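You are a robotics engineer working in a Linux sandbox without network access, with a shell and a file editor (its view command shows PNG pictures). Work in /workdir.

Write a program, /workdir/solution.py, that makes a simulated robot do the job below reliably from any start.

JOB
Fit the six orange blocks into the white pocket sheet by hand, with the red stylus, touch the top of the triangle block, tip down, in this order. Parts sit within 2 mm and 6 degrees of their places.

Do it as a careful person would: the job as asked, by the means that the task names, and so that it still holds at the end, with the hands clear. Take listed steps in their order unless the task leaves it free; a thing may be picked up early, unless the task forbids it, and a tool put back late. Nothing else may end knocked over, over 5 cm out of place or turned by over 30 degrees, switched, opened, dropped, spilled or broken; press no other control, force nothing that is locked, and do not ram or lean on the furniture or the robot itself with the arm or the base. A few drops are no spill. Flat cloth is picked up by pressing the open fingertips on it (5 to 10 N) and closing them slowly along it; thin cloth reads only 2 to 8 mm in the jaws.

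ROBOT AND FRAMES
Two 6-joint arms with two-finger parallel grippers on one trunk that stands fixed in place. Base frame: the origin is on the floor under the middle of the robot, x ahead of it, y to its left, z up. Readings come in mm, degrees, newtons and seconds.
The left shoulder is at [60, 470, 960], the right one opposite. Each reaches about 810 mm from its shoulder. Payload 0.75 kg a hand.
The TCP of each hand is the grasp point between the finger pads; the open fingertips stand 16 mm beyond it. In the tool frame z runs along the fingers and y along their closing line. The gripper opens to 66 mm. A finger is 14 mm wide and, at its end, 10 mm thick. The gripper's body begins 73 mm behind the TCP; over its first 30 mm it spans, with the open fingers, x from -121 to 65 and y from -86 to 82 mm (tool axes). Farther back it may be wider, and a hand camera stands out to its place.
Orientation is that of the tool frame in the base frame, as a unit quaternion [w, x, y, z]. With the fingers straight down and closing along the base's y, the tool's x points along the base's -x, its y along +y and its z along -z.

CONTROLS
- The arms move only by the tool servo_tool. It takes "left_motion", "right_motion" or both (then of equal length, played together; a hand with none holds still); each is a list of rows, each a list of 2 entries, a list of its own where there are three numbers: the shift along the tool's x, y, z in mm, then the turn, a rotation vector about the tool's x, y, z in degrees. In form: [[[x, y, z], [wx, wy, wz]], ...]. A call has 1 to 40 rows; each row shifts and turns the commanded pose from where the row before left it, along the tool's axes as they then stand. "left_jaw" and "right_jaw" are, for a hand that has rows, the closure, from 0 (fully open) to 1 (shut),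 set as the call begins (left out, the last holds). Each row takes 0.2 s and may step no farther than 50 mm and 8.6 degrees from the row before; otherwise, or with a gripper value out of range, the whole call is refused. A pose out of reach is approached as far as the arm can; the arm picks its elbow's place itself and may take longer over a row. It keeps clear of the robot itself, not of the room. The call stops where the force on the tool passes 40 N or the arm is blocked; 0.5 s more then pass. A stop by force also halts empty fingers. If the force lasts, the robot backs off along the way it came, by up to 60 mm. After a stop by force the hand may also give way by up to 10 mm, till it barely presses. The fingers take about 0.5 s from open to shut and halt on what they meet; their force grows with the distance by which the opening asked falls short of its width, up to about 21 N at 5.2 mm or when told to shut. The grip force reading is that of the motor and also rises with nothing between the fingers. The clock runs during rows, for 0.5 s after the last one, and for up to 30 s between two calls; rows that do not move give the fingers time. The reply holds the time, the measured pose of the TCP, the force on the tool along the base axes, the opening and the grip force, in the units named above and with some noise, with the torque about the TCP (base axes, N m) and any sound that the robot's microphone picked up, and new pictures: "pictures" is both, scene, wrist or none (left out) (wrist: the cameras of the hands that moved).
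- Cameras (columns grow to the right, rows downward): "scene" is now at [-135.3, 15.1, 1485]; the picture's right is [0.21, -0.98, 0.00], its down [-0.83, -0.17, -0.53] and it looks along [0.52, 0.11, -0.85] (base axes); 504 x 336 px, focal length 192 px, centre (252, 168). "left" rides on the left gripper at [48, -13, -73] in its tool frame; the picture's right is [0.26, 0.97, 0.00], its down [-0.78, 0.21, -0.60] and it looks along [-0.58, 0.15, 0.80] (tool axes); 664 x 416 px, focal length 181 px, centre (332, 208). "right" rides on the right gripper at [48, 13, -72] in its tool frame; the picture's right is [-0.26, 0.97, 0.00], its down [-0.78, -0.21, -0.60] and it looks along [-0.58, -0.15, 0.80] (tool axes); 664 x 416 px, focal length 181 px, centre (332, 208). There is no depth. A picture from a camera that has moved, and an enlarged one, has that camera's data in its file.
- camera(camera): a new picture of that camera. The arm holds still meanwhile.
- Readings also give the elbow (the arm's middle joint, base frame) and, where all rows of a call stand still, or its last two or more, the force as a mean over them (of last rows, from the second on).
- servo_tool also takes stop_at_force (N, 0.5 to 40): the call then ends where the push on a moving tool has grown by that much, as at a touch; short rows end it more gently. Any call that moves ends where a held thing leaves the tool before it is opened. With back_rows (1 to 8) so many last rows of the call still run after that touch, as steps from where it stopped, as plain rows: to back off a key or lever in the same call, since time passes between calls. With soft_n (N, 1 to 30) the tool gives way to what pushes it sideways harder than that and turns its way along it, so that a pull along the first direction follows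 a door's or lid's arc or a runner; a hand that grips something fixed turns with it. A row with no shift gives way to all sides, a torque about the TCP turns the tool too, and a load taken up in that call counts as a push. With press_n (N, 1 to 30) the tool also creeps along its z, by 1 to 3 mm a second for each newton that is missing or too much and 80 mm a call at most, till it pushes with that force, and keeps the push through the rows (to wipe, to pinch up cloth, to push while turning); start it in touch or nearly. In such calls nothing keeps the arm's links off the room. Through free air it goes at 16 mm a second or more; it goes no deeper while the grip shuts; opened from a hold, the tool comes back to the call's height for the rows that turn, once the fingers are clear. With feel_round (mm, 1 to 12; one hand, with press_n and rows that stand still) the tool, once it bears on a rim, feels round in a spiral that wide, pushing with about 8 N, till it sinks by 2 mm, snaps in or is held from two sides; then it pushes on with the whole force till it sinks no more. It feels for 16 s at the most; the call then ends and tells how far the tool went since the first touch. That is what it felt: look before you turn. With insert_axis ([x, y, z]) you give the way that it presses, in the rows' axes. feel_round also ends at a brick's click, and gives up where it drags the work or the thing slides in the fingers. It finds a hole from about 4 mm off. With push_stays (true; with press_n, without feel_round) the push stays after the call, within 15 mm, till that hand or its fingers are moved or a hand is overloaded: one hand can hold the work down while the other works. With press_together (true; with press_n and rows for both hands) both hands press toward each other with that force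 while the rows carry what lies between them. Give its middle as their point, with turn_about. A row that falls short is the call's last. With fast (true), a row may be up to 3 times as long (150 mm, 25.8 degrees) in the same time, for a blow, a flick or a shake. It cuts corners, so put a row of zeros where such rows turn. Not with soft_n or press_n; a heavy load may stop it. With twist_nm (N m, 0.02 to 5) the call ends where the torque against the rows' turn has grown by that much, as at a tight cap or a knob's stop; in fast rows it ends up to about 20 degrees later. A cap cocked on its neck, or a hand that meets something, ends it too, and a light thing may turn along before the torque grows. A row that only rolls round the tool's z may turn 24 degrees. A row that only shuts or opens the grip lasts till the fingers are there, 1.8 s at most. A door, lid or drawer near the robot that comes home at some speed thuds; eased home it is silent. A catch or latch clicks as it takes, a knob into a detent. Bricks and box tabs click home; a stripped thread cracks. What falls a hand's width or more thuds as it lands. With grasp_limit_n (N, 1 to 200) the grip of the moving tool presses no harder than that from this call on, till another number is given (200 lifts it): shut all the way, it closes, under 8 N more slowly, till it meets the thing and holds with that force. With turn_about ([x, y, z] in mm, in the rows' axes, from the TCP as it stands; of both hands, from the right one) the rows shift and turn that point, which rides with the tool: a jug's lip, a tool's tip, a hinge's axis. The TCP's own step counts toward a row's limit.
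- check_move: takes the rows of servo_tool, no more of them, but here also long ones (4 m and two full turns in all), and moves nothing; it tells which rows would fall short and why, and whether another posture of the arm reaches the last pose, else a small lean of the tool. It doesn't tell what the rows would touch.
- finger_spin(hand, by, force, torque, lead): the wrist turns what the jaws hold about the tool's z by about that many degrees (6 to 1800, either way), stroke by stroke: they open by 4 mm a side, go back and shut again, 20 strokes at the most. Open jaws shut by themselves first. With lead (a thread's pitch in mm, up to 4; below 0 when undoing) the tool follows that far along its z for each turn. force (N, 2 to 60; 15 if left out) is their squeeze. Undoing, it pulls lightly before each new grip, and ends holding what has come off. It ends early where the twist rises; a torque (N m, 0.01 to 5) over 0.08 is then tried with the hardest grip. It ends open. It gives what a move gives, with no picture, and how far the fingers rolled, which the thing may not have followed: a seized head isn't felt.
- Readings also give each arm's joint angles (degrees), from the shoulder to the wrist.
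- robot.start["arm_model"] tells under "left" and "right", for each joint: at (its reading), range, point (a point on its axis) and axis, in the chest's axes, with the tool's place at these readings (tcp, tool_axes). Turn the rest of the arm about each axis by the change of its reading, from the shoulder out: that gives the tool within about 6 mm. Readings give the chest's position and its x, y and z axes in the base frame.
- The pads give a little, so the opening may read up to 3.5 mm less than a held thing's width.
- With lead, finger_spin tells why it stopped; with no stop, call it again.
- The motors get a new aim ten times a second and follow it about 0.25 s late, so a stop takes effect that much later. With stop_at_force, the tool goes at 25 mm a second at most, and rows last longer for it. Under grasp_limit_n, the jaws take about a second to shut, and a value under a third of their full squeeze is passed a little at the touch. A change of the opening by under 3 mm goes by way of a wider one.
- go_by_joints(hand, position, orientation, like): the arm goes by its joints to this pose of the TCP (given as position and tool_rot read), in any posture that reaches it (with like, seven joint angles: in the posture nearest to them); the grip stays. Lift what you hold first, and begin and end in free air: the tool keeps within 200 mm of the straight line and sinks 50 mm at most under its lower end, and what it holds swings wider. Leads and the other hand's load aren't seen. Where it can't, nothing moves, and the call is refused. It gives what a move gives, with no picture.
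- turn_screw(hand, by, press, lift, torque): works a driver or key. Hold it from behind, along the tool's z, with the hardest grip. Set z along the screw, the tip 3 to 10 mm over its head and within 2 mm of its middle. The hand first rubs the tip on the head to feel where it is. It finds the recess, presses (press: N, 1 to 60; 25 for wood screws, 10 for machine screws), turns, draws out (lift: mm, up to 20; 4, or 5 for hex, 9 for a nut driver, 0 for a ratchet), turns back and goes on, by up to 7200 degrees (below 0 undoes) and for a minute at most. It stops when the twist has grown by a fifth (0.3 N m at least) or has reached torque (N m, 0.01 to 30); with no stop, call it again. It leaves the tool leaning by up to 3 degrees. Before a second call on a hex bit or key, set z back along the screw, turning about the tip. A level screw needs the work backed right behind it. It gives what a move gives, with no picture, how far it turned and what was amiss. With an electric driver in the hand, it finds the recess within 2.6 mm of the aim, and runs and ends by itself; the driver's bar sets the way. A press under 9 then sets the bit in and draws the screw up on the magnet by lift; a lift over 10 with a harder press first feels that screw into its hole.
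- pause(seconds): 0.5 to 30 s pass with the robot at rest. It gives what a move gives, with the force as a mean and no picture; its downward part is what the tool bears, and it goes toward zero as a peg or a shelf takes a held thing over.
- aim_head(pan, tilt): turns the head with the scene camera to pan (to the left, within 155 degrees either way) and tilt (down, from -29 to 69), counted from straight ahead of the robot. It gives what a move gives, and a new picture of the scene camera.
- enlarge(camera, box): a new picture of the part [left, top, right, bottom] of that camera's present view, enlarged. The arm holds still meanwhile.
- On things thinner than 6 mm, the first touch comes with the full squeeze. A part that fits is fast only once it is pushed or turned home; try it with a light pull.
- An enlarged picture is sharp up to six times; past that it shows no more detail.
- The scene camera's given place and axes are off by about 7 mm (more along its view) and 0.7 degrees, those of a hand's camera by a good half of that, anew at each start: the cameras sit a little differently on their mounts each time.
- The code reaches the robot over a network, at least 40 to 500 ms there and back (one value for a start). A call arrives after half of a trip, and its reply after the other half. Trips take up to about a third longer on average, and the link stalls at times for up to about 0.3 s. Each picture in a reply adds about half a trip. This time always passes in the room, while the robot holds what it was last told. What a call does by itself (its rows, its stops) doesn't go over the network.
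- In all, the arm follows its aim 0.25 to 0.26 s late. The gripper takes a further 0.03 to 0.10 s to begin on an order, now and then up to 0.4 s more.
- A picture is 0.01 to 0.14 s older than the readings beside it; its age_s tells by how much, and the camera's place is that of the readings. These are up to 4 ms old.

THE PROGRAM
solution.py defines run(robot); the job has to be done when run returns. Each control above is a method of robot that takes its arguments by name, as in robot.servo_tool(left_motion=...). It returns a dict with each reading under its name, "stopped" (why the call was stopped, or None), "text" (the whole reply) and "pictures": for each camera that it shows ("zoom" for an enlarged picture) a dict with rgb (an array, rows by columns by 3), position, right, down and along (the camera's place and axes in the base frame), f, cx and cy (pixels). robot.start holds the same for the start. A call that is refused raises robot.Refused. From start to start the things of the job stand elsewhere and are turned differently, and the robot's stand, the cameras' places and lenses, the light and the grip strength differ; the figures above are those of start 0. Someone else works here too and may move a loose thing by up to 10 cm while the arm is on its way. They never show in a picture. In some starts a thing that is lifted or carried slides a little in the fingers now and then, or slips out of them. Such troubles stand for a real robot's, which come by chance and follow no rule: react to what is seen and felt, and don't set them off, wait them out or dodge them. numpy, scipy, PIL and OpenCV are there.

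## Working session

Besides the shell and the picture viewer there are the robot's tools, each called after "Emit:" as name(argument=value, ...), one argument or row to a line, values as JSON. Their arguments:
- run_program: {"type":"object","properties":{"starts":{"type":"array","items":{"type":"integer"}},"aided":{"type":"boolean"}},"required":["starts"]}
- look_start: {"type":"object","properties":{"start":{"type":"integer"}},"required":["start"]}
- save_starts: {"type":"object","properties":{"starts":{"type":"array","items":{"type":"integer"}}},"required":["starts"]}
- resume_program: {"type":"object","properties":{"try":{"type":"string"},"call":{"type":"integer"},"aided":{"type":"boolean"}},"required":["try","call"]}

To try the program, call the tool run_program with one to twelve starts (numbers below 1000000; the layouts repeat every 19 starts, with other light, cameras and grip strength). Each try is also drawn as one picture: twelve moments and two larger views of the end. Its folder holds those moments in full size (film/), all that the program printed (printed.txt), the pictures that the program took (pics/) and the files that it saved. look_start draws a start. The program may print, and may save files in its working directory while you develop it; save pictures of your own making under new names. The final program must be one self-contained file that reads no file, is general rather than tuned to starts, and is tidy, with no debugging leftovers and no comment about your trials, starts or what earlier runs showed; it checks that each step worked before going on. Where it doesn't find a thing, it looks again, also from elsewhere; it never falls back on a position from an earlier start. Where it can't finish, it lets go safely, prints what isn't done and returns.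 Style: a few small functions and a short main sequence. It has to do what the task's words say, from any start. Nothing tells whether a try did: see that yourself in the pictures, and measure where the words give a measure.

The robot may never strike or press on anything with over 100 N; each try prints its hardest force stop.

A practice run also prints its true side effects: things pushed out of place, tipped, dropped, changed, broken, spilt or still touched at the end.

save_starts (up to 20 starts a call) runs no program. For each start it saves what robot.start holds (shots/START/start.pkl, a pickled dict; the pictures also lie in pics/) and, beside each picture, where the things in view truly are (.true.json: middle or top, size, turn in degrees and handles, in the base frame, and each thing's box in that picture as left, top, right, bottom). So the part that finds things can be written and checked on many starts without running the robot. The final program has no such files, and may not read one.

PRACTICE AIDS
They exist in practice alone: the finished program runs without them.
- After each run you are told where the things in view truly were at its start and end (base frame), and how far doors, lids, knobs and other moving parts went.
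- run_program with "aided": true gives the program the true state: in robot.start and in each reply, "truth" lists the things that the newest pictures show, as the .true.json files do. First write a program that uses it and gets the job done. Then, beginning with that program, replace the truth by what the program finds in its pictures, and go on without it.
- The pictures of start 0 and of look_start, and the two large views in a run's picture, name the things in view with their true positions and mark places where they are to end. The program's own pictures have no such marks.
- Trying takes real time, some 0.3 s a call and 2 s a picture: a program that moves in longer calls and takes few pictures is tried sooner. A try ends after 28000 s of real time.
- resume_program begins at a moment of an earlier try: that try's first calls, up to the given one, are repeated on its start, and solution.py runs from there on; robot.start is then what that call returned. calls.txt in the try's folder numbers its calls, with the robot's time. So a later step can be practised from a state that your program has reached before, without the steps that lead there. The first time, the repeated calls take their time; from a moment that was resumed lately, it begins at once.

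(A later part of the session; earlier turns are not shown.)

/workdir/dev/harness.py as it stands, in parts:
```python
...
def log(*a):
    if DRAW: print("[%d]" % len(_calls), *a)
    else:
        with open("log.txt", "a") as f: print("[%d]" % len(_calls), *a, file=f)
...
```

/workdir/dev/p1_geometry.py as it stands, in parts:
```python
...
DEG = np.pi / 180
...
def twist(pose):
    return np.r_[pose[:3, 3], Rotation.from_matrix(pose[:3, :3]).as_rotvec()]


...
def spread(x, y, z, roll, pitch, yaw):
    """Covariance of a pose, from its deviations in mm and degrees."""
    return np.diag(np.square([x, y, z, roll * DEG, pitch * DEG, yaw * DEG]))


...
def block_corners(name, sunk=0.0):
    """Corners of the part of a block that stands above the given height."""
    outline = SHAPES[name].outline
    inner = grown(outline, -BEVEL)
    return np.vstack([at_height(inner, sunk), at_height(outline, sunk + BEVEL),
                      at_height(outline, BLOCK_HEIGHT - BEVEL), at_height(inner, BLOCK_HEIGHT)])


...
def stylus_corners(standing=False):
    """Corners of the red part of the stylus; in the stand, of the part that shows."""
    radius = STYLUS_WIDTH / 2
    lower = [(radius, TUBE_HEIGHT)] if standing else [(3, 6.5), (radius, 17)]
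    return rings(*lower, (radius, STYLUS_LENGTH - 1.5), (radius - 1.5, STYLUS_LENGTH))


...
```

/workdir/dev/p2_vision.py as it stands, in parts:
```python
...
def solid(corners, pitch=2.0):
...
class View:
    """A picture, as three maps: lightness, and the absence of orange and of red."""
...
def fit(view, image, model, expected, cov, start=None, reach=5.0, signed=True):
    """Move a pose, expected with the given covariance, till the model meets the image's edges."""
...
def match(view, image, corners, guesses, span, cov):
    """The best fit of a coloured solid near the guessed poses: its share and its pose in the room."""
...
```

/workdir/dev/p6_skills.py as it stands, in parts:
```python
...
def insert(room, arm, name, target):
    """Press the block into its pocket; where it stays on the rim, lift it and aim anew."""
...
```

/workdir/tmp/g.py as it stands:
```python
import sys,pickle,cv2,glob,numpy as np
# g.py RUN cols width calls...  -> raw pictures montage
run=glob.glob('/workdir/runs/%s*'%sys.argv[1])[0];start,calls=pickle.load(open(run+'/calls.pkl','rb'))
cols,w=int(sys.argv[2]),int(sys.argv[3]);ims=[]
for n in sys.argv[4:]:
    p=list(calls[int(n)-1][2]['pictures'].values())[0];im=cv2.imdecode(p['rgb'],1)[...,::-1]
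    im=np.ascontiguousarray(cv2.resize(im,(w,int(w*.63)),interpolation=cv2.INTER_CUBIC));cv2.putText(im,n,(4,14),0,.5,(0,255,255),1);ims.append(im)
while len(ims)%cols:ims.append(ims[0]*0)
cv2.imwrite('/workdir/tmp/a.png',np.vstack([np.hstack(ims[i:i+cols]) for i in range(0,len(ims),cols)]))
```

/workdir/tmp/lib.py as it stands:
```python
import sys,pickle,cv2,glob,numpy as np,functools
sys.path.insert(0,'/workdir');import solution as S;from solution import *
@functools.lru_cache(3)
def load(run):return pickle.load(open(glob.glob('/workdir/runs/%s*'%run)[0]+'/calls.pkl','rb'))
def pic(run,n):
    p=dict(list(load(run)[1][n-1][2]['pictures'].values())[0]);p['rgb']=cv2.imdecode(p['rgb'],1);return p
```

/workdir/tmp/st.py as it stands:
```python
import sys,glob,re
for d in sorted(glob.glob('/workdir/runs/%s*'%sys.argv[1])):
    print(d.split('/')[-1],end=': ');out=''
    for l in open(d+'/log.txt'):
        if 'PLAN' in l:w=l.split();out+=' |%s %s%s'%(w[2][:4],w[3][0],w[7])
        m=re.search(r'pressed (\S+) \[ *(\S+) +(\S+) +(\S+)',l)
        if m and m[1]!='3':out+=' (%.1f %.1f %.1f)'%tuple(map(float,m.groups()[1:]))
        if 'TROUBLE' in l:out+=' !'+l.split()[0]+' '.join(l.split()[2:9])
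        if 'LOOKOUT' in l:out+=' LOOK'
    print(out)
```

```bash
cd /workdir && sed -n 150,330p runs/016_start13/log.txt | grep -v "sits?\|settle\|tray\|calib" | cut -c1-150 | head -90; python3 tmp/g.py 016_start13 3 520 93 182 184 204 95 100
```

```text
[171]   pressed 3 [-2.93 -0.32 -1.47 -0.2   0.42 -0.13]
[177] sheet share 1.00
[178]   triangle 1.00 [332.43 -31.7  749.08] yaw 51.3 lean 1.6 next 0.49
[178]   semicircle 1.00 [241.39 -14.63 744.99] yaw -102.2 lean 3.6 next 0.4
[179]   stylus 1.00 [485.13 -65.49 753.43]
[179] survey: sheet [356.26 145.27 757.44] -89.68 seated ['diamond', 'pentagon', 'square', 'trapezoid'] loose ['semicircle', 'triangle']
[179] PLAN triangle left cost 0.1 tilt 0 [392.26 145.47 751.44]
[182]   see triangle 0.78 [  0.02  -7.66 -11.96] [-1.23  0.21 -0.66]
[184]   see triangle 0.79 [ 1.03 -1.59  1.68] [ 1.28  0.02 -0.03]
[186]   sunk [0.76 1.13 3.9 ]
[187]   sunk [1.18 0.34 3.7 ]
[187] TROUBLE the fingers landed on something
[193] sheet share 1.00
[194]   triangle 1.00 [333.22 -35.98 749.14] yaw 51.1 lean 1.2 next 0.48
[194]   semicircle 0.99 [241.43 -14.46 744.98] yaw -101.9 lean 3.6 next 0.4
[195]   stylus 1.00 [484.94 -65.4  753.43]
[195] survey: sheet [356.26 145.27 757.44] -89.68 seated ['diamond', 'pentagon', 'square', 'trapezoid'] loose ['semicircle', 'triangle']
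[195] PLAN triangle left cost 0.5 tilt 0 [392.26 145.47 751.44]
[198]   see triangle 0.67 [-1.31  0.51  1.37] [ 0.16  0.17 -0.6 ]
[200]   see triangle 0.76 [-0.05 -0.13  0.04] [ 0.09  0.13 -0.05]
[202]   sunk [ 0.11  0.32 -0.86]
[203]   gripped gap 34.2 of 35.3 [ 0.84 -0.17 -1.36]
[204]   held triangle 0.63 gap 34.2 [-0.39 -0.82  0.11 -0.5   0.3  -0.02]
[209]   held triangle 1.00 gap 34.2 [-0.19 -0.18 -0.34 -0.3  -0.12  0.09]
[212]   held triangle 1.00 gap 34.2 [ 0.    0.03 -0.03  0.19 -0.04 -0.06]
[214]   pressed 2.5 [-0.08 -0.37 -0.59  0.01  0.2  -0.02]
[220] sheet share 1.00
[221]   semicircle 1.00 [241.39 -14.47 745.  ] yaw -102.0 lean 3.4 next 0
[222]   stylus 1.00 [485.   -65.43 753.43]
[222] survey: sheet [356.31 145.09 757.44] -89.73 seated ['diamond', 'pentagon', 'square', 'trapezoid', 'triangle'] loose ['semicircle']
[222] PLAN semicircle left cost 12.3 tilt 0 [392.64  75.26 751.44]
[225]   see semicircle 1.00 [-1.05  0.21  0.23] [ 1.01 -0.43 -0.04]
[227]   see semicircle 0.94 [ 0.43 -0.19  0.13] [ 0.68 -0.21 -0.02]
[229]   sunk [-0.73  2.81 -3.08]
[230]   gripped gap 42.1 of 43.6 [-0.49  2.01 -2.97]
[231]   held semicircle 0.93 gap 42.1 [-1.48  1.55 -0.07 -1.66  0.09 -0.68]
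[236]   held semicircle 0.96 gap 42.1 [-0.   -0.15  0.19  0.68  0.16  0.19]
[239]   held semicircle 1.00 gap 42.1 [-0.06  0.07 -0.21 -0.48  0.22  0.23]
[241]   pressed 2.5 [-0.03  0.28  1.1   0.08 -0.12  0.14]
[247] sheet share 1.00
[248]   stylus 1.00 [485.3  -65.45 753.43]
[248] survey: sheet [354.33 141.41 757.44] -89.74 seated ['diamond', 'pentagon', 'semicircle', 'square', 'trapezoid', 'triangle'] loose []
[248] PLAN stylus right cost 1.7 tilt 36 [390.33 141.57 769.44]
[252]   see stylus 0.89 [ 2.01  2.02 -0.54] [ 0.52 -0.65  0.  ]
[254]   see stylus 0.86 [0.1  0.02 0.5 ] [ 0.17 -0.63  0.  ]
[256]   sunk [-0.14 -0.25  0.51]
[257]   gripped gap 10.8 of 12.5 [-0.23 -0.15  0.41]
[259]   held stylus 0.93 gap 10.8 [-0.82 -1.52 -1.12 -1.47  2.21  0.15]
[262]   held stylus 0.95 gap 10.8 [-0.16  0.    0.28  0.02  0.03  0.71]
[265]   held stylus 0.95 gap 10.8 [-0.22 -0.06 -0.03 -0.03  0.28  0.76]
[267]   pressed 5 [ 0.73  1.75 -1.07  0.06 -0.41  0.24]
[268]   pressed 8 [ 1.62  1.95 -1.13  0.17 -0.65  0.14]
[272]   see stand 0.44 [-2.01 -0.73 -1.12]
[272] TROUBLE the stand is not where it was seen
[275]   pressed 1 [-1.83  1.   -0.26  0.08  0.12  0.19]
[282] sheet share 1.00
[283]   stylus 1.00 [483.86 -64.71 753.27]
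[283] survey: sheet [354.44 141.66 757.44] -89.72 seated ['diamond', 'pentagon', 'semicircle', 'square', 'trapezoid', 'triangle'] loose []
```

View /workdir/tmp/a.png

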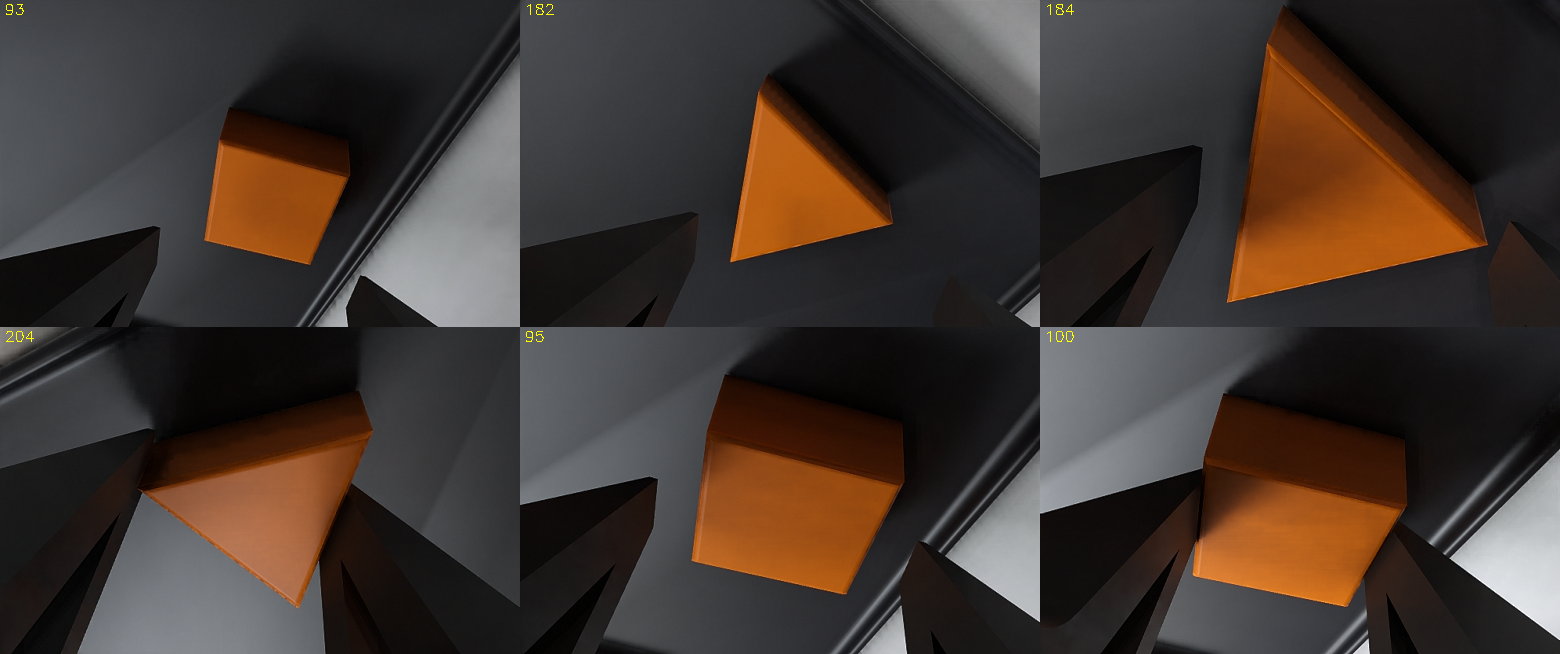

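```bash
cd /workdir && cat > tmp/b1.py <<'EOF'
import sys,re,os;sys.path.insert(0,'/workdir/tmp')
from lib import *
from scipy.ndimage import minimum_filter
def frames(run,d,tags):
    names={}
    for l in open(glob.glob('/workdir/runs/%s*'%run)[0]+'/log.txt'):
        m=re.match(r'\[(\d+)\] +(see|held) (\w+)',l)
        if m:names[int(m[1])]=m[3]
    for f in sorted(glob.glob('/workdir/tmp/%s/*.pkl'%d)):
        if f[:-4].split('_')[-1] in tags:
            n,seen,pose,hidden=pickle.load(open(f,'rb'))
            if n in names:
                p=pic(run,n);v=View(p);v.pose=pose;v.hidden=hidden;v.top=p['rgb'].max(2).astype(np.float32)
                yield n,f[:-4].split('_')[-1],names[n],v,seen
def pres(v,im):return 100*(im/(v.top+25)/0.25+0.7).clip(-1,0)
def matte(v,im):
    mask=np.uint8(im/(v.top+25)<-0.28);core=np.float32(cv2.erode(mask,np.ones((5,5))))
    w=cv2.GaussianBlur(core,(0,0),3);lev=(cv2.GaussianBlur(im*core,(0,0),3)-0.5)/(w+0.002)
    return -100*np.maximum(core,(im/lev).clip(0,1))
if __name__=='__main__':
  for run,d in (('016_start13','draw13'),('016_start5','draw5'),('016_start9','draw9')):
    for n,tag,name,v,seen in frames(run,d,('blk','held')):
        im=v.red if name=='stylus' else v.orange
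        model=solid(stylus_corners() if name=='stylus' else block_corners(name));cov=spread(3,3,3,5,5,5)
        def d_(r):
            a=v.pose@seen;b=v.pose@r.seen;t=twist(inv(a)@b);return '%.2f [%5.1f %5.1f %5.1f|%4.1f %4.1f %4.1f]'%(r.share,*(b-a)[:3,3],*t[3:]/DEG)
        lin=fit(v,im,model,seen,cov,reach=8);A=fit(v,pres(v,im),model,seen,cov,reach=8);B=fit(v,im,model,seen,cov,A.seen,2);M=fit(v,matte(v,im),model,seen,cov,reach=8)
        print(run[9:],n,tag[0],name[:4],'L',d_(lin),'A',d_(A),'B',d_(B),'M',d_(M))
EOF
python3 tmp/b1.py > tmp/b1.txt; awk 'NR%2==0' tmp/b1.txt | cut -c1-200 | head -70
```

```text
13 37 b pent L 0.97 [  0.0   0.0  -0.0|-0.0 -0.0  0.0] A 0.97 [ -0.5  -0.3   0.9|-0.1  0.1 -0.1] B 0.97 [  0.0   0.0  -0.0|-0.0 -0.0  0.0] M 0.99 [  0.0   0.0  -0.1|-0.0  0.0 -0.0]
13 45 h pent L 1.00 [ -0.0  -0.0   0.0| 0.0  0.0  0.0] A 1.00 [ -0.1  -0.2   0.3|-0.1 -0.0 -0.0] B 1.00 [ -0.0  -0.0   0.0| 0.0  0.0  0.0] M 1.00 [  0.0   0.0  -0.0| 0.0  0.0  0.0]
13 63 b diam L 0.99 [  0.0  -0.0   0.0| 0.0  0.0  0.0] A 0.98 [  0.8  -0.1   2.5|-0.6  0.3 -0.2] B 0.99 [  0.0  -0.0   0.0| 0.0  0.0  0.0] M 0.99 [ -0.0   0.0  -0.1|-0.0  0.2 -0.0]
13 70 h diam L 1.00 [  0.0   0.0   0.0|-0.0 -0.0 -0.0] A 0.96 [  0.4  -0.2   1.1|-0.1 -0.1 -0.1] B 1.00 [  0.0   0.0   0.0|-0.0 -0.0 -0.0] M 1.00 [ -0.0   0.0  -0.0| 0.0  0.0 -0.0]
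13 78 h diam L 1.00 [  0.0  -0.0   0.0|-0.0 -0.0 -0.0] A 0.98 [  0.2  -0.1  -0.1| 0.5 -0.4  0.3] B 1.00 [ -0.0  -0.0   0.0|-0.0 -0.0 -0.0] M 1.00 [  0.0  -0.0  -0.0| 0.1  0.1 -0.0]
13 95 b squa L 0.72 [  0.0  -0.0  -0.0|-0.1 -0.0  0.0] A 0.81 [ -0.1   0.5   0.7| 2.3 -0.0 -0.2] B 0.67 [ -0.0   0.4   0.4| 1.6  0.1 -0.1] M 0.85 [  0.0  -0.0   0.0| 1.4 -0.0  0.1]
13 105 h squa L 0.98 [ -0.0  -0.0  -0.0|-0.0 -0.0  0.0] A 1.00 [  0.1   0.0   0.0| 0.0 -0.1  0.1] B 0.98 [  0.0   0.0   0.0| 0.0  0.0 -0.0] M 0.98 [ -0.0  -0.0   0.0|-0.0  0.0 -0.0]
13 113 h squa L 0.98 [  0.0   0.0   0.0| 0.0 -0.0  0.0] A 0.87 [  0.1   0.1   0.0| 0.2  0.0  0.2] B 0.98 [  0.0   0.0   0.0| 0.0  0.0  0.0] M 0.98 [ -0.0  -0.0   0.0|-0.0 -0.0 -0.0]
13 131 b trap L 0.89 [  0.0  -0.0  -0.0|-0.0  0.0  0.0] A 0.89 [ -0.2   0.3   0.3| 0.1 -0.1 -0.0] B 0.86 [  0.0  -0.0  -0.0| 0.0  0.0  0.0] M 0.82 [  0.1  -0.1  -0.1|-0.1  0.1  0.1]
13 140 h trap L 0.90 [ -0.0  -0.0   0.0| 0.0 -0.0 -0.1] A 0.90 [ -0.2  -0.2   0.2| 0.2  0.0 -0.1] B 0.90 [ -0.0  -0.0   0.0| 0.0 -0.0 -0.1] M 0.92 [  0.0   0.0  -0.0| 0.0  0.0 -0.0]
13 159 b tria L 1.00 [ -0.0   0.0   0.0|-0.0 -0.1  0.0] A 0.99 [ -0.1  -0.5   1.3| 0.3  0.3 -0.1] B 1.00 [ -0.0   0.0   0.0|-0.0 -0.1  0.0] M 1.00 [  0.0   0.1  -0.1|-0.0 -0.1  0.0]
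13 165 h tria L 1.00 [ -0.0   0.0  -0.0| 0.0 -0.0  0.0] A 0.98 [ -0.1  -0.3   0.4| 0.1  0.2 -0.1] B 1.00 [ -0.0   0.0   0.0| 0.0 -0.0  0.0] M 0.94 [  0.0   0.0  -0.0|-0.1 -0.0 -0.0]
13 182 b tria L 0.78 [  0.4  -0.2  -0.2|-1.3 -0.4  0.2] A 0.63 [ -1.9  -0.2  -0.3| 9.5  0.6 -0.4] B 0.82 [ -1.3  -0.7  -1.8| 7.9  0.6 -0.3] M 0.63 [ -1.8   0.1  -0.5| 9.4  0.7 -0.4]
13 198 b tria L 0.67 [ -0.0  -0.0  -0.0| 0.0  0.0 -0.0] A 0.93 [ -0.2  -0.2   0.3| 0.5  0.7 -0.1] B 0.67 [ -0.0  -0.0  -0.0| 0.0  0.0 -0.0] M 0.96 [ -0.2  -0.2  -0.1| 0.1  0.7 -0.0]
13 204 h tria L 0.63 [  0.0  -0.0  -0.0|-0.0 -0.0  0.0] A 0.89 [ -0.0  -0.3  -0.0|-0.0  0.1 -0.0] B 0.63 [ -0.0  -0.0  -0.0| 0.0 -0.0 -0.0] M 0.85 [  0.0  -0.2  -0.1|-0.2 -0.1  0.0]
13 212 h tria L 1.00 [  0.0  -0.0  -0.0| 0.0  0.0 -0.0] A 0.96 [ -0.3  -0.1   0.4| 0.3 -0.0 -0.1] B 1.00 [  0.0  -0.0   0.0| 0.0  0.0 -0.0] M 0.98 [  0.0   0.0  -0.0| 0.0 -0.0 -0.0]
13 227 b semi L 0.90 [  0.0  -0.1  -0.0| 0.1 -0.2 -0.1] A 0.99 [ -0.2   0.1   0.3|-0.8  0.1 -0.0] B 0.90 [  0.0  -0.1  -0.0| 0.1 -0.4 -0.2] M 0.89 [  0.0  -0.1  -0.0| 0.3 -0.4 -0.2]
13 236 h semi L 0.96 [  0.0  -0.0   0.0| 0.1  0.0  0.0] A 0.91 [ -0.2   0.0   0.4| 0.5 -0.6 -0.2] B 0.96 [  0.0  -0.0   0.0| 0.1  0.0  0.0] M 0.96 [  0.0  -0.0  -0.0| 0.0 -0.0 -0.0]
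13 259 h styl L 0.91 [ -0.0   0.0   0.0| 0.0 -0.1  0.4] A 0.88 [  0.1  -0.0  -0.1| 0.4 -1.8  0.3] B 0.90 [  0.0  -0.0   0.0| 0.0 -0.0  0.3] M 0.83 [ -0.1  -0.0  -0.2|-0.7  2.5  0.4]
13 265 h styl L 0.95 [ -0.0  -0.0   0.0| 0.0 -0.1  0.9] A 0.96 [  0.3   0.4  -0.5| 0.0 -0.2  1.3] B 0.95 [  0.0   0.0   0.0| 0.0 -0.1  0.8] M 0.94 [ -0.0  -0.1  -0.1|-0.2  0.5  0.7]
5 37 b semi L 0.89 [  0.1  -0.1  -0.0| 0.1 -1.8  0.0] A 0.77 [ -0.2   0.1   0.8|-0.0 -1.6 -0.1] B 0.83 [ -0.0  -0.0   0.1|-0.1 -1.6 -0.0] M 0.87 [  0.0  -0.1   0.0| 0.0 -1.5  0.0]
5 45 h semi L 1.00 [  0.0  -0.0   0.1| 0.6 -0.1  0.1] A 0.82 [  0.0   0.2   0.6| 0.4  0.8 -0.1] B 1.00 [  0.0  -0.0  -0.1|-0.1 -0.1  0.1] M 0.85 [  0.0   0.0   0.2| 0.3  0.2 -0.1]
5 55 h semi L 0.97 [  0.0  -0.1   0.0| 0.4 -0.5  0.0] A 0.84 [  0.0   0.1   0.5| 1.1 -0.9  0.1] B 0.97 [  0.0  -0.1  -0.0| 0.5 -0.6  0.2] M 0.92 [  0.1  -0.2  -0.1| 0.8 -1.2  0.4]
5 67 h semi L 1.00 [ -0.0   0.1   0.1|-0.3  0.5 -0.1] A 0.88 [ -0.1   0.3   0.5|-0.7  0.6 -0.2] B 1.00 [  0.0  -0.0  -0.0| 0.1 -0.1  0.0] M 1.00 [  0.0   0.1   0.1|-0.3  0.5 -0.1]
5 83 b pent L 0.83 [ -0.1   0.0   0.1| 0.3  0.3 -0.2] A 0.84 [ -0.2  -0.0   0.4|-0.6  0.6 -0.1] B 0.76 [ -0.1   0.0   0.1| 0.4  0.3 -0.3] M 0.80 [  0.1  -0.1  -0.2|-0.6 -0.2  0.3]
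5 93 h pent L 0.98 [  0.0   0.0  -0.0|-0.0 -0.0  0.0] A 0.88 [ -0.1   0.0   0.2| 0.0 -0.0 -0.0] B 0.98 [  0.0   0.0  -0.0|-0.0 -0.0 -0.0] M 0.98 [ -0.0  -0.0  -0.0| 0.0  0.0 -0.0]
5 112 b diam L 0.99 [  0.0  -0.0  -0.0| 0.1  0.1 -0.0] A 0.93 [ -0.7   0.3   1.4| 1.0  0.2 -0.3] B 0.99 [  0.0  -0.0  -0.0| 0.1  0.1 -0.0] M 1.00 [  0.1  -0.0  -0.1|-0.1  0.1  0.1]
5 118 h diam L 1.00 [  0.0  -0.0   0.0| 0.0  0.0  0.0] A 0.98 [ -0.6   0.4   0.9| 0.1  0.5 -0.0] B 1.00 [  0.0  -0.0  -0.0| 0.0  0.0  0.0] M 0.91 [  0.1  -0.1  -0.1| 0.3  0.2 -0.0]
5 126 h diam L 1.00 [ -0.0   0.0   0.0|-0.0 -0.0 -0.0] A 0.96 [ -0.0   0.1   0.2|-0.1  0.2  0.2] B 1.00 [ -0.0   0.0   0.0|-0.0 -0.0  0.0] M 1.00 [  0.0   0.0   0.0|-0.1 -0.1  0.0]
5 142 b squa L 0.95 [  0.0  -0.0  -0.0|-0.2 -0.0 -0.0] A 0.99 [ -0.1  -0.5   1.2| 0.7 -0.0  0.0] B 0.95 [  0.0  -0.0  -0.0|-0.3 -0.0 -0.0] M 0.96 [  0.0   0.0  -0.0| 0.1 -0.1 -0.0]
5 150 h squa L 0.98 [  0.0  -0.0  -0.0|-0.0 -0.0 -0.0] A 0.95 [ -0.4  -0.1   0.7|-0.1  0.1 -0.0] B 0.97 [  0.1  -0.0  -0.0| 0.3 -0.1 -0.0] M 0.92 [  0.0  -0.0  -0.1|-0.3 -0.1 -0.0]
5 166 b squa L 0.87 [ -0.0   0.0   0.0| 0.0  0.0  0.0] A 0.94 [ -0.1   0.2   0.6|-0.1 -0.2  0.0] B 0.87 [ -0.0   0.0   0.0| 0.0  0.0  0.0] M 0.90 [  0.0  -0.1  -0.1|-0.4  0.1 -0.0]
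5 176 h squa L 0.90 [  0.0   0.0  -0.0|-0.0 -0.0  0.0] A 0.88 [ -0.1   0.1   0.2|-0.1 -0.1  0.1] B 0.90 [ -0.1  -0.1  -0.0| 0.1  0.2 -0.1] M 0.90 [  0.0  -0.0  -0.0|-0.0 -0.0  0.0]
5 192 b tria L 0.95 [  0.0   0.0  -0.0|-0.1 -0.0  0.0] A 0.97 [ -0.1   0.2   0.5| 0.3 -0.4 -0.1] B 0.92 [ -0.0  -0.0  -0.0| 0.0  0.0 -0.0] M 0.97 [  0.1  -0.0  -0.0|-0.2  0.0  0.1]
5 198 h tria L 0.93 [ -0.0  -0.0   0.0| 0.0  0.0 -0.0] A 1.00 [  0.0   0.2   0.1| 0.1 -0.6  0.2] B 0.93 [ -0.0  -0.0   0.0| 0.0  0.0 -0.0] M 0.93 [ -0.0  -0.1  -0.0| 0.0  0.1 -0.0]
5 216 b tria L 0.78 [  0.0   0.0   0.0|-0.1  0.0  0.0] A 0.97 [  0.1   0.1   0.6| 0.2 -0.1 -0.0] B 0.78 [  0.0   0.0   0.0|-0.1  0.0  0.0] M 0.92 [ -0.0  -0.0  -0.0| 0.0  0.2  0.0]
5 222 h tria L 0.87 [ -0.3   1.1   2.0| 0.0  0.0 -0.2] A 1.00 [ -0.3   1.0   2.0| 0.0  0.2 -0.1] B 0.85 [ -0.3   1.1   1.9| 0.1  0.0 -0.2] M 0.91 [ -0.4   1.1   2.0| 0.2 -0.0 -0.2]
5 230 h tria L 0.98 [  0.0  -0.0  -0.0| 0.0  0.0 -0.0] A 0.96 [ -0.4  -0.2   0.4| 0.3 -0.1 -0.1] B 0.96 [  0.0  -0.0  -0.0| 0.0  0.0 -0.0] M 0.95 [  0.1   0.0  -0.1| 0.0 -0.0  0.0]
5 249 b trap L 1.00 [  0.0  -0.0   0.0| 0.0  0.0 -0.0] A 1.00 [ -0.2  -0.2   0.2|-0.2  0.0  0.0] B 1.00 [  0.0  -0.0   0.0| 0.0  0.0 -0.0] M 1.00 [  0.0   0.0  -0.0|-0.0 -0.0  0.0]
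5 257 h trap L 0.98 [ -0.0  -0.0   0.0| 0.0  0.0 -0.0] A 0.93 [ -0.1  -0.3   0.2|-0.0 -0.0  0.1] B 0.98 [ -0.0  -0.0   0.0| 0.0  0.0 -0.0] M 1.00 [  0.0   0.0  -0.0|-0.0 -0.0  0.0]
5 272 b trap L 0.92 [ -0.0  -0.0  -0.0| 0.0 -0.1 -0.0] A 0.96 [  0.0   0.1   0.2|-0.1  0.0 -0.0] B 0.88 [ -0.1  -0.1  -0.0| 0.2 -0.3 -0.2] M 0.87 [ -0.0  -0.1  -0.0| 0.2 -0.2 -0.1]
5 280 h trap L 1.00 [  0.0   0.0   0.0| 0.0  0.0  0.0] A 1.00 [ -0.2  -0.1   0.2|-0.5 -0.2 -0.2] B 1.00 [ -0.0  -0.0  -0.0|-0.2 -0.1 -0.1] M 1.00 [  0.0   0.0  -0.1|-0.0  0.2  0.1]
5 308 h styl L 0.97 [ -0.1   0.0   0.0|-0.0 -0.0  1.4] A 0.97 [ -0.2   0.2   0.1|-0.1 -0.2  1.3] B 0.97 [  0.0   0.0   0.0|-0.1 -0.3 -1.7] M 0.88 [  0.2  -0.4   0.0|-0.0  0.3  1.2]
5 315 h styl L 1.00 [ -0.0  -0.0  -0.0|-0.0 -0.0  1.0] A 0.94 [ -0.1   0.0   0.1|-0.0 -0.1  0.8] B 1.00 [ -0.0  -0.0  -0.0|-0.0 -0.1 -0.8] M 0.90 [ -0.1  -0.0   0.0| 0.2  0.4  1.2]
9 37 b pent L 0.70 [  0.0  -0.0  -0.0|-0.2 -0.1  0.1] A 0.84 [ -0.3   0.3   0.6| 0.4  0.3  0.0] B 0.70 [  0.0  -0.0  -0.0|-0.2 -0.1  0.1] M 0.80 [ -0.0   0.1   0.1| 0.1 -0.3  0.1]
9 48 h pent L 0.98 [  0.0  -0.0  -0.0|-0.0 -0.0  0.0] A 0.89 [ -0.1   0.0   0.2|-0.2  0.1  0.1] B 0.98 [  0.0  -0.0  -0.0|-0.0  0.0  0.0] M 0.98 [ -0.0   0.0  -0.0| 0.0 -0.1 -0.0]
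9 66 b semi L 0.98 [  0.2  -0.0  -0.2|-1.0  0.4 -0.1] A 0.96 [  0.2  -0.2   3.0| 1.3 -1.4 -0.7] B 0.98 [  0.2  -0.0  -0.2|-1.0  0.4 -0.1] M 1.00 [  0.2   0.1  -0.0|-0.8  0.1 -0.7]
9 73 h semi L 0.81 [ -0.1   0.2   0.1| 0.5 -0.2 -1.2] A 0.87 [  0.2  -0.2   1.2| 0.8 -1.0 -0.0] B 0.77 [  0.1   0.0   0.1|-0.1  0.0 -0.3] M 0.84 [ -0.0   0.1   0.0| 0.1 -0.1 -0.7]
9 81 h semi L 0.89 [ -0.1   0.1  -0.0|-0.5  0.2 -0.1] A 0.97 [ -0.0  -0.0  -0.1|-0.4 -0.4  0.1] B 0.88 [  0.0  -0.0   0.2| 0.6 -0.3  0.1] M 0.65 [  0.0  -0.0  -0.0|-0.1  0.0  0.1]
9 100 b tria L 0.97 [  0.0  -0.0  -0.0|-0.0  0.0 -0.0] A 1.00 [ -0.2  -0.1   0.6|-0.3  0.3 -0.0] B 0.97 [  0.0  -0.0  -0.0|-0.0  0.0 -0.0] M 0.93 [  0.1   0.0  -0.2| 0.1 -0.0  0.0]
9 108 h tria L 0.94 [ -0.0   0.0   0.0| 0.1 -0.0  0.0] A 0.92 [ -0.2  -0.4   0.9|-0.7  0.3 -0.3] B 0.94 [  0.1  -0.0   0.0|-0.4  0.1 -0.1] M 0.90 [  0.0   0.0  -0.1| 0.1  0.0  0.0]
9 125 b tria L 0.64 [ -0.0  -0.0  -0.0| 0.0  0.0 -0.0] A 0.79 [ -0.1   0.2   0.6| 0.6 -0.5 -0.6] B 0.64 [ -0.0  -0.0  -0.0| 0.0  0.0 -0.0] M 0.75 [ -0.0  -0.1  -0.2| 0.7 -0.2 -0.4]
9 134 h tria L 1.00 [  0.0   0.0  -0.0| 0.0  0.0 -0.0] A 1.00 [ -0.2  -0.1   0.2| 0.2 -0.1 -0.1] B 1.00 [  0.0   0.0  -0.0| 0.0  0.0 -0.0] M 0.98 [  0.0   0.0  -0.0|-0.1 -0.1  0.0]
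9 154 b squa L 0.77 [  0.0   0.0  -0.0| 0.1 -0.2 -0.0] A 0.75 [ -0.1  -0.1   1.2| 0.6  1.9 -0.4] B 0.75 [  0.0  -0.0   0.0|-0.0 -0.2  0.0] M 0.83 [ -0.3   0.3  -0.4| 0.9  0.6 -0.2]
9 162 h squa L 0.83 [ -0.0   0.0   0.0| 0.0  0.0 -0.0] A 0.90 [  0.1  -0.1   0.6|-0.1  0.9  0.1] B 0.83 [ -0.0   0.0   0.0| 0.0  0.0 -0.0] M 0.88 [ -0.1   0.0  -0.1| 0.1  0.1 -0.1]
9 180 b squa L 0.98 [  0.0  -0.0  -0.0|-0.2 -0.0  0.0] A 0.89 [ -0.1  -0.0   0.9|-1.2 -0.3  0.0] B 0.99 [  0.0  -0.0  -0.0|-0.2 -0.0  0.0] M 0.96 [ -0.0  -0.1  -0.1| 0.0  0.1  0.0]
9 186 h squa L 0.88 [ -0.0   0.0   0.0| 0.0 -0.0  0.0] A 0.88 [ -0.1   0.1   0.5|-0.2 -0.2  0.2] B 0.88 [  0.0   0.0  -0.0| 0.0 -0.0  0.0] M 0.86 [  0.0  -0.1  -0.1|-0.4  0.1 -0.1]
9 194 h squa L 0.89 [ -0.0   0.0   0.0| 0.0  0.0  0.0] A 0.89 [ -0.0   0.1   0.2| 0.1 -0.1  0.1] B 0.89 [  0.0  -0.0  -0.0|-0.0  0.0 -0.0] M 0.89 [  0.0  -0.0  -0.0| 0.0 -0.0 -0.0]
9 211 b diam L 0.89 [  0.0   0.0  -0.0| 0.0 -0.0  0.0] A 0.86 [ -0.5  -0.0   0.7| 0.1  0.0 -0.0] B 0.89 [  0.0   0.0  -0.0| 0.0 -0.0  0.0] M 0.96 [  0.1   0.0  -0.2| 0.0 -0.2  0.1]
9 219 h diam L 0.91 [ -0.0  -0.0   0.0| 0.0  0.0  0.0] A 0.77 [ -0.4  -0.4   0.6| 0.1 -0.1  0.1] B 0.86 [ -0.2   0.3  -0.0| 0.6 -0.6  0.6] M 0.91 [  0.1   0.1  -0.2|-0.1 -0.1  0.0]
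9 235 b diam L 0.71 [ -0.0   0.0   0.0| 0.0 -0.1  0.0] A 0.89 [ -0.0  -0.0   0.3|-0.1 -0.1 -0.3] B 0.71 [ -0.0   0.0   0.0| 0.0 -0.1  0.0] M 0.80 [  0.2  -0.5  -0.5| 0.2 -0.2  0.0]
9 248 h diam L 0.91 [ -0.2   0.1   0.2|-0.2 -0.3  0.1] A 0.84 [ -0.2  -0.3   0.3| 0.8  0.4 -0.4] B 0.87 [  0.1  -0.1  -0.1| 0.3  0.4 -0.2] M 0.91 [ -0.2   0.0   0.2| 0.0 -0.5  0.2]
9 266 b trap L 0.95 [  0.0   0.0  -0.0|-0.3 -0.1  0.1] A 0.97 [ -0.5  -0.1   0.8| 0.2  0.0 -0.2] B 0.95 [  0.0   0.0  -0.0|-0.1 -0.1  0.0] M 0.95 [  0.1   0.0  -0.1|-0.2 -0.1  0.1]
9 272 h trap L 0.93 [ -0.0  -0.0   0.0| 0.1 -0.0  0.0] A 0.90 [  0.2   0.2  -0.2|-1.5 -0.3  0.2] B 0.88 [  0.3   0.2  -0.2|-0.9 -0.1 -0.0] M 0.92 [  0.0  -0.0  -0.0| 0.1 -0.1  0.0]
9 291 b trap L 0.97 [ -0.0  -0.0   0.0| 0.0  0.0 -0.0] A 0.87 [ -0.0   0.1   0.1|-0.4 -0.3 -0.0] B 0.96 [ -0.0   0.0   0.0| 0.0 -0.0 -0.0] M 0.92 [  0.0  -0.0   0.0| 0.0  0.1 -0.0]
9 297 h trap L 0.96 [  0.0  -0.0   0.0| 0.0  0.0  0.0] A 0.85 [ -0.0   0.1   0.2|-0.2 -0.2 -0.1] B 0.96 [  0.0  -0.0   0.0| 0.0  0.0  0.0] M 0.89 [  0.0  -0.0  -0.0| 0.0  0.1  0.1]
9 305 h trap L 0.98 [ -0.0  -0.0  -0.0|-0.0 -0.0 -0.0] A 0.82 [ -0.2  -0.2   0.1|-0.6 -0.6 -0.1] B 0.98 [  0.0  -0.0  -0.0|-0.0 -0.0 -0.0] M 0.98 [  0.0   0.0  -0.1|-0.2  0.2  0.0]
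9 333 h styl L 0.97 [ -0.0   0.0   0.0|-0.0 -0.0  1.2] A 0.93 [  0.1  -0.2  -0.2|-0.1 -0.1  0.6] B 0.97 [ -0.0   0.0   0.0| 0.0  0.0  1.1] M 0.99 [  0.1  -0.1   0.0|-0.3 -0.3 -0.8]
9 344 h styl L 0.88 [ -0.2   0.1   0.0| 0.6  0.7  1.5] A 0.88 [ -0.3   0.2   0.1| 0.9  1.2  0.4] B 0.86 [ -0.2   0.2   0.1| 0.5  0.6  1.2] M 0.81 [ -0.2   0.2   0.0| 0.9  0.8  1.1]
```

```bash
cd /workdir && python3 tmp/st.py 016; grep -n "PLAN\|square\|TROUBLE\|STOPPED" runs/016_start17/log.txt | grep -v "sits\|held" | cut -c1-150 | head -50; tail -5 runs/016_start17/log.txt; grep "see stand\|see stylus" runs/016*/log.txt
```

```text
016_start13:  |pent r8 (0.3 0.6 -1.1) |diam l8 (-1.0 -0.3 -0.3) |squa l16 (1.5 -0.1 4.5) (0.3 0.3 0.2) |trap r24 (-0.6 0.6 -0.9) |tria r0 |tria l0 ![187]the fingers landed on something |tria l0 (-0.1 -0.4 -0.6) |semi l0 (-0.0 0.3 1.1) |styl r36 (0.7 1.8 -1.1) (1.6 1.9 -1.1) ![272]the stand is not where it was (-1.8 1.0 -0.3)
016_start17:  |tria r0 |tria l16 (0.5 -0.6 4.4) (-0.6 1.2 0.1) |diam r8 |diam l16 (-1.1 -0.1 0.8) |squa r0 |squa r8 |squa l24 (-0.5 -1.4 0.5) |pent r32 ![236]the right arm fell short: stopped in |trap r32 |trap l0 (0.1 0.7 -0.5) |semi r40 (-1.4 -0.5 0.2) |styl r64
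016_start5:  |semi l0 (0.1 1.0 4.5) (-1.0 0.6 3.7) (-2.4 1.6 4.4) (-0.3 -0.5 2.3) |pent l16 (-0.0 0.0 -0.7) |diam l16 (0.4 0.3 -0.6) |squa r0 |squa l8 (0.3 -0.6 -0.8) |tria r0 |tria l8 (0.0 -0.5 -1.0) |trap r32 |trap l0 (0.2 0.6 -0.7) |styl l44 (0.9 -1.1 -0.5) (1.9 -2.4 -0.5) ![322]the stand is not where it was (0.6 -0.0 -0.0)
016_start9:  |pent l16 (-0.0 -0.8 -0.2) |semi l8 (0.2 -0.6 0.1) |tria r0 |tria l8 (-0.9 -0.8 -0.6) |squa r0 |squa l8 (0.7 -1.2 -0.5) |diam r16 |diam l16 (-0.6 -0.7 -0.2) |trap r27 |trap l0 (0.1 1.0 -0.6) |styl l44 (1.8 -0.2 -0.4) (2.6 -1.1 -0.6) (3.5 0.7 2.0)
6:[9]   square 0.87 [514.48 -99.57 759.2 ] yaw 5.9 lean 0.5 next 0.37
10:[10] survey: sheet [504.68 140.13 767.33] -90.09 seated [] loose ['diamond', 'pentagon', 'semicircle', 'square', 'trapezoid', 'triangle']
27:[33]   square 0.86 [514.49 -99.64 759.17] yaw 5.7 lean 0.8 next 0.37
30:[34] survey: sheet [504.68 140.13 767.33] -90.09 seated [] loose ['diamond', 'pentagon', 'semicircle', 'square', 'trapezoid', 'triangle']
31:[34] PLAN triangle right cost 7.1 tilt 0 [442.62 -34.43 759.33]
49:[58]   square 0.81 [514.57 -99.62 759.08] yaw 5.7 lean 1.0 next 0.36
52:[59] survey: sheet [504.68 140.13 767.33] -90.09 seated [] loose ['diamond', 'pentagon', 'semicircle', 'square', 'trapezoid', 'triangle']
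53:[59] PLAN triangle left cost 2.4 tilt 16 [540.68 140.07 761.33]
80:[92]   square 0.87 [514.51 -99.63 759.16] yaw 5.6 lean 0.9 next 0.37
83:[93] survey: sheet [504.85 140.18 767.33] -90.07 seated ['triangle'] loose ['diamond', 'pentagon', 'semicircle', 'square', 'trapezoid']
84:[93] PLAN diamond right cost 7.7 tilt 8 [442.61 -34.54 759.33]
103:[116]   square 0.85 [514.52 -99.65 759.16] yaw 5.6 lean 0.8 next 0.38
105:[117] survey: sheet [504.84 140.18 767.33] -90.07 seated ['triangle'] loose ['diamond', 'pentagon', 'semicircle', 'square', 'trapezoid']
106:[117] PLAN diamond left cost 5.9 tilt 16 [540.93 210.14 761.33]
128:[145]   square 0.83 [514.5  -99.62 759.18] yaw 5.6 lean 0.7 next 0.4
131:[146] survey: sheet [504.98 140.46 767.33] -90.09 seated ['diamond', 'triangle'] loose ['pentagon', 'semicircle', 'square', 'trapezoid']
132:[146] PLAN square right cost 8.3 tilt 0 [442.82 -34.6  759.33]
133:[149]   see square 0.85 [ 1.48  1.4  -0.7 ] [ 0.33 -0.19  0.14]
135:[151]   see square 0.87 [ 0.   -0.03  0.11] [-0.16 -0.84 -0.01]
150:[171]   square 0.99 [445.16 -35.49 758.93] yaw 39.1 lean 0.0 next 0.56
154:[172] survey: sheet [504.98 140.46 767.33] -90.08 seated ['diamond', 'triangle'] loose ['pentagon', 'semicircle', 'square', 'trapezoid']
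155:[172] PLAN square right cost 7.6 tilt 8 [443.34 -34.94 759.33]
156:[175]   see square 1.00 [-2.54  0.95 -0.19] [-0.18  0.39 -0.46]
158:[177]   see square 1.00 [0.17 0.2  0.09] [0.11 0.26 0.05]
172:[196]   square 1.00 [443.58 -37.03 758.95] yaw 49.8 lean 0.7 next 0.41
177:[197] survey: sheet [504.98 140.46 767.33] -90.08 seated ['diamond', 'triangle'] loose ['pentagon', 'semicircle', 'square', 'trapezoid']
178:[197] PLAN square left cost 5.1 tilt 24 [469.08 210.51 761.33]
179:[200]   see square 0.98 [-2.02  0.52 -0.35] [ 0.87  0.03 -0.55]
181:[202]   see square 0.93 [ 0.18  0.16 -0.03] [-0.43 -0.06 -0.05]
202:[224] survey: sheet [504.98 140.46 767.33] -90.08 seated ['diamond', 'square', 'triangle'] loose ['pentagon', 'semicircle', 'trapezoid']
203:[224] PLAN pentagon right cost 8.4 tilt 32 [468.88  70.51 761.33]
223:[245] survey: sheet [504.97 140.46 767.33] -90.09 seated ['diamond', 'pentagon', 'square', 'triangle'] loose ['semicircle', 'trapezoid']
224:[245] PLAN trapezoid right cost 12.5 tilt 32 [426.92 105.58 767.33]
245:[270] survey: sheet [504.97 140.47 767.33] -90.09 seated ['diamond', 'pentagon', 'square', 'triangle'] loose ['semicircle', 'trapezoid']
246:[270] PLAN trapezoid left cost 0.2 tilt 0 [468.97 140.53 761.33]
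271:[297] survey: sheet [505.07 140.17 767.33] -90.05 seated ['diamond', 'pentagon', 'square', 'trapezoid', 'triangle'] loose ['semicircle']
272:[297] PLAN semicircle right cost 16.2 tilt 40 [541.01  70.14 761.33]
296:[323] survey: sheet [505.07 140.17 767.33] -90.05 seated ['diamond', 'pentagon', 'semicircle', 'square', 'trapezoid', 'triangle'] loose []
297:[323] PLAN stylus right cost 13.8 tilt 64 [541.07 140.14 779.33]
[323]   stylus 0.99 [597.03 -80.96 763.38]
[323] survey: sheet [505.07 140.17 767.33] -90.05 seated ['diamond', 'pentagon', 'semicircle', 'square', 'trapezoid', 'triangle'] loose []
[323] PLAN stylus right cost 13.8 tilt 64 [541.07 140.14 779.33]
[326]   see stylus 0.83 [ 0.69  0.71 -1.08] [ 0.37 -0.76  0.  ]
[327]    settle 0.99 2.40 [ 0.05  0.2  -0.52 -0.39  0.53 -0.1 ]
runs/016_start13/log.txt:[252]   see stylus 0.89 [ 2.01  2.02 -0.54] [ 0.52 -0.65  0.  ]
runs/016_start13/log.txt:[254]   see stylus 0.86 [0.1  0.02 0.5 ] [ 0.17 -0.63  0.  ]
runs/016_start13/log.txt:[272]   see stand 0.44 [-2.01 -0.73 -1.12]
runs/016_start17/log.txt:[326]   see stylus 0.83 [ 0.69  0.71 -1.08] [ 0.37 -0.76  0.  ]
runs/016_start5/log.txt:[297]   see stylus 0.83 [2.41 0.68 0.36] [-0.07 -0.38 -0.  ]
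runs/016_start5/log.txt:[302]   see stylus 0.82 [-0.04 -0.17  0.19] [-0.33 -0.35  0.  ]
runs/016_start5/log.txt:[322]   see stand 0.20 [ 4.06 -0.02  0.23]
runs/016_start9/log.txt:[322]   see stylus 0.76 [ 1.13 -1.01  0.01] [-0.33 -0.19  0.  ]
runs/016_start9/log.txt:[325]   see stylus 0.75 [ 0.06 -0.09  0.59] [-0.21 -0.27  0.  ]
runs/016_start9/log.txt:[343]   see stand 0.59 [ 0.77 -0.23 -2.86]
runs/016_start9/log.txt:[349]   see stand 0.55 [-0.16  0.11  0.24]
```

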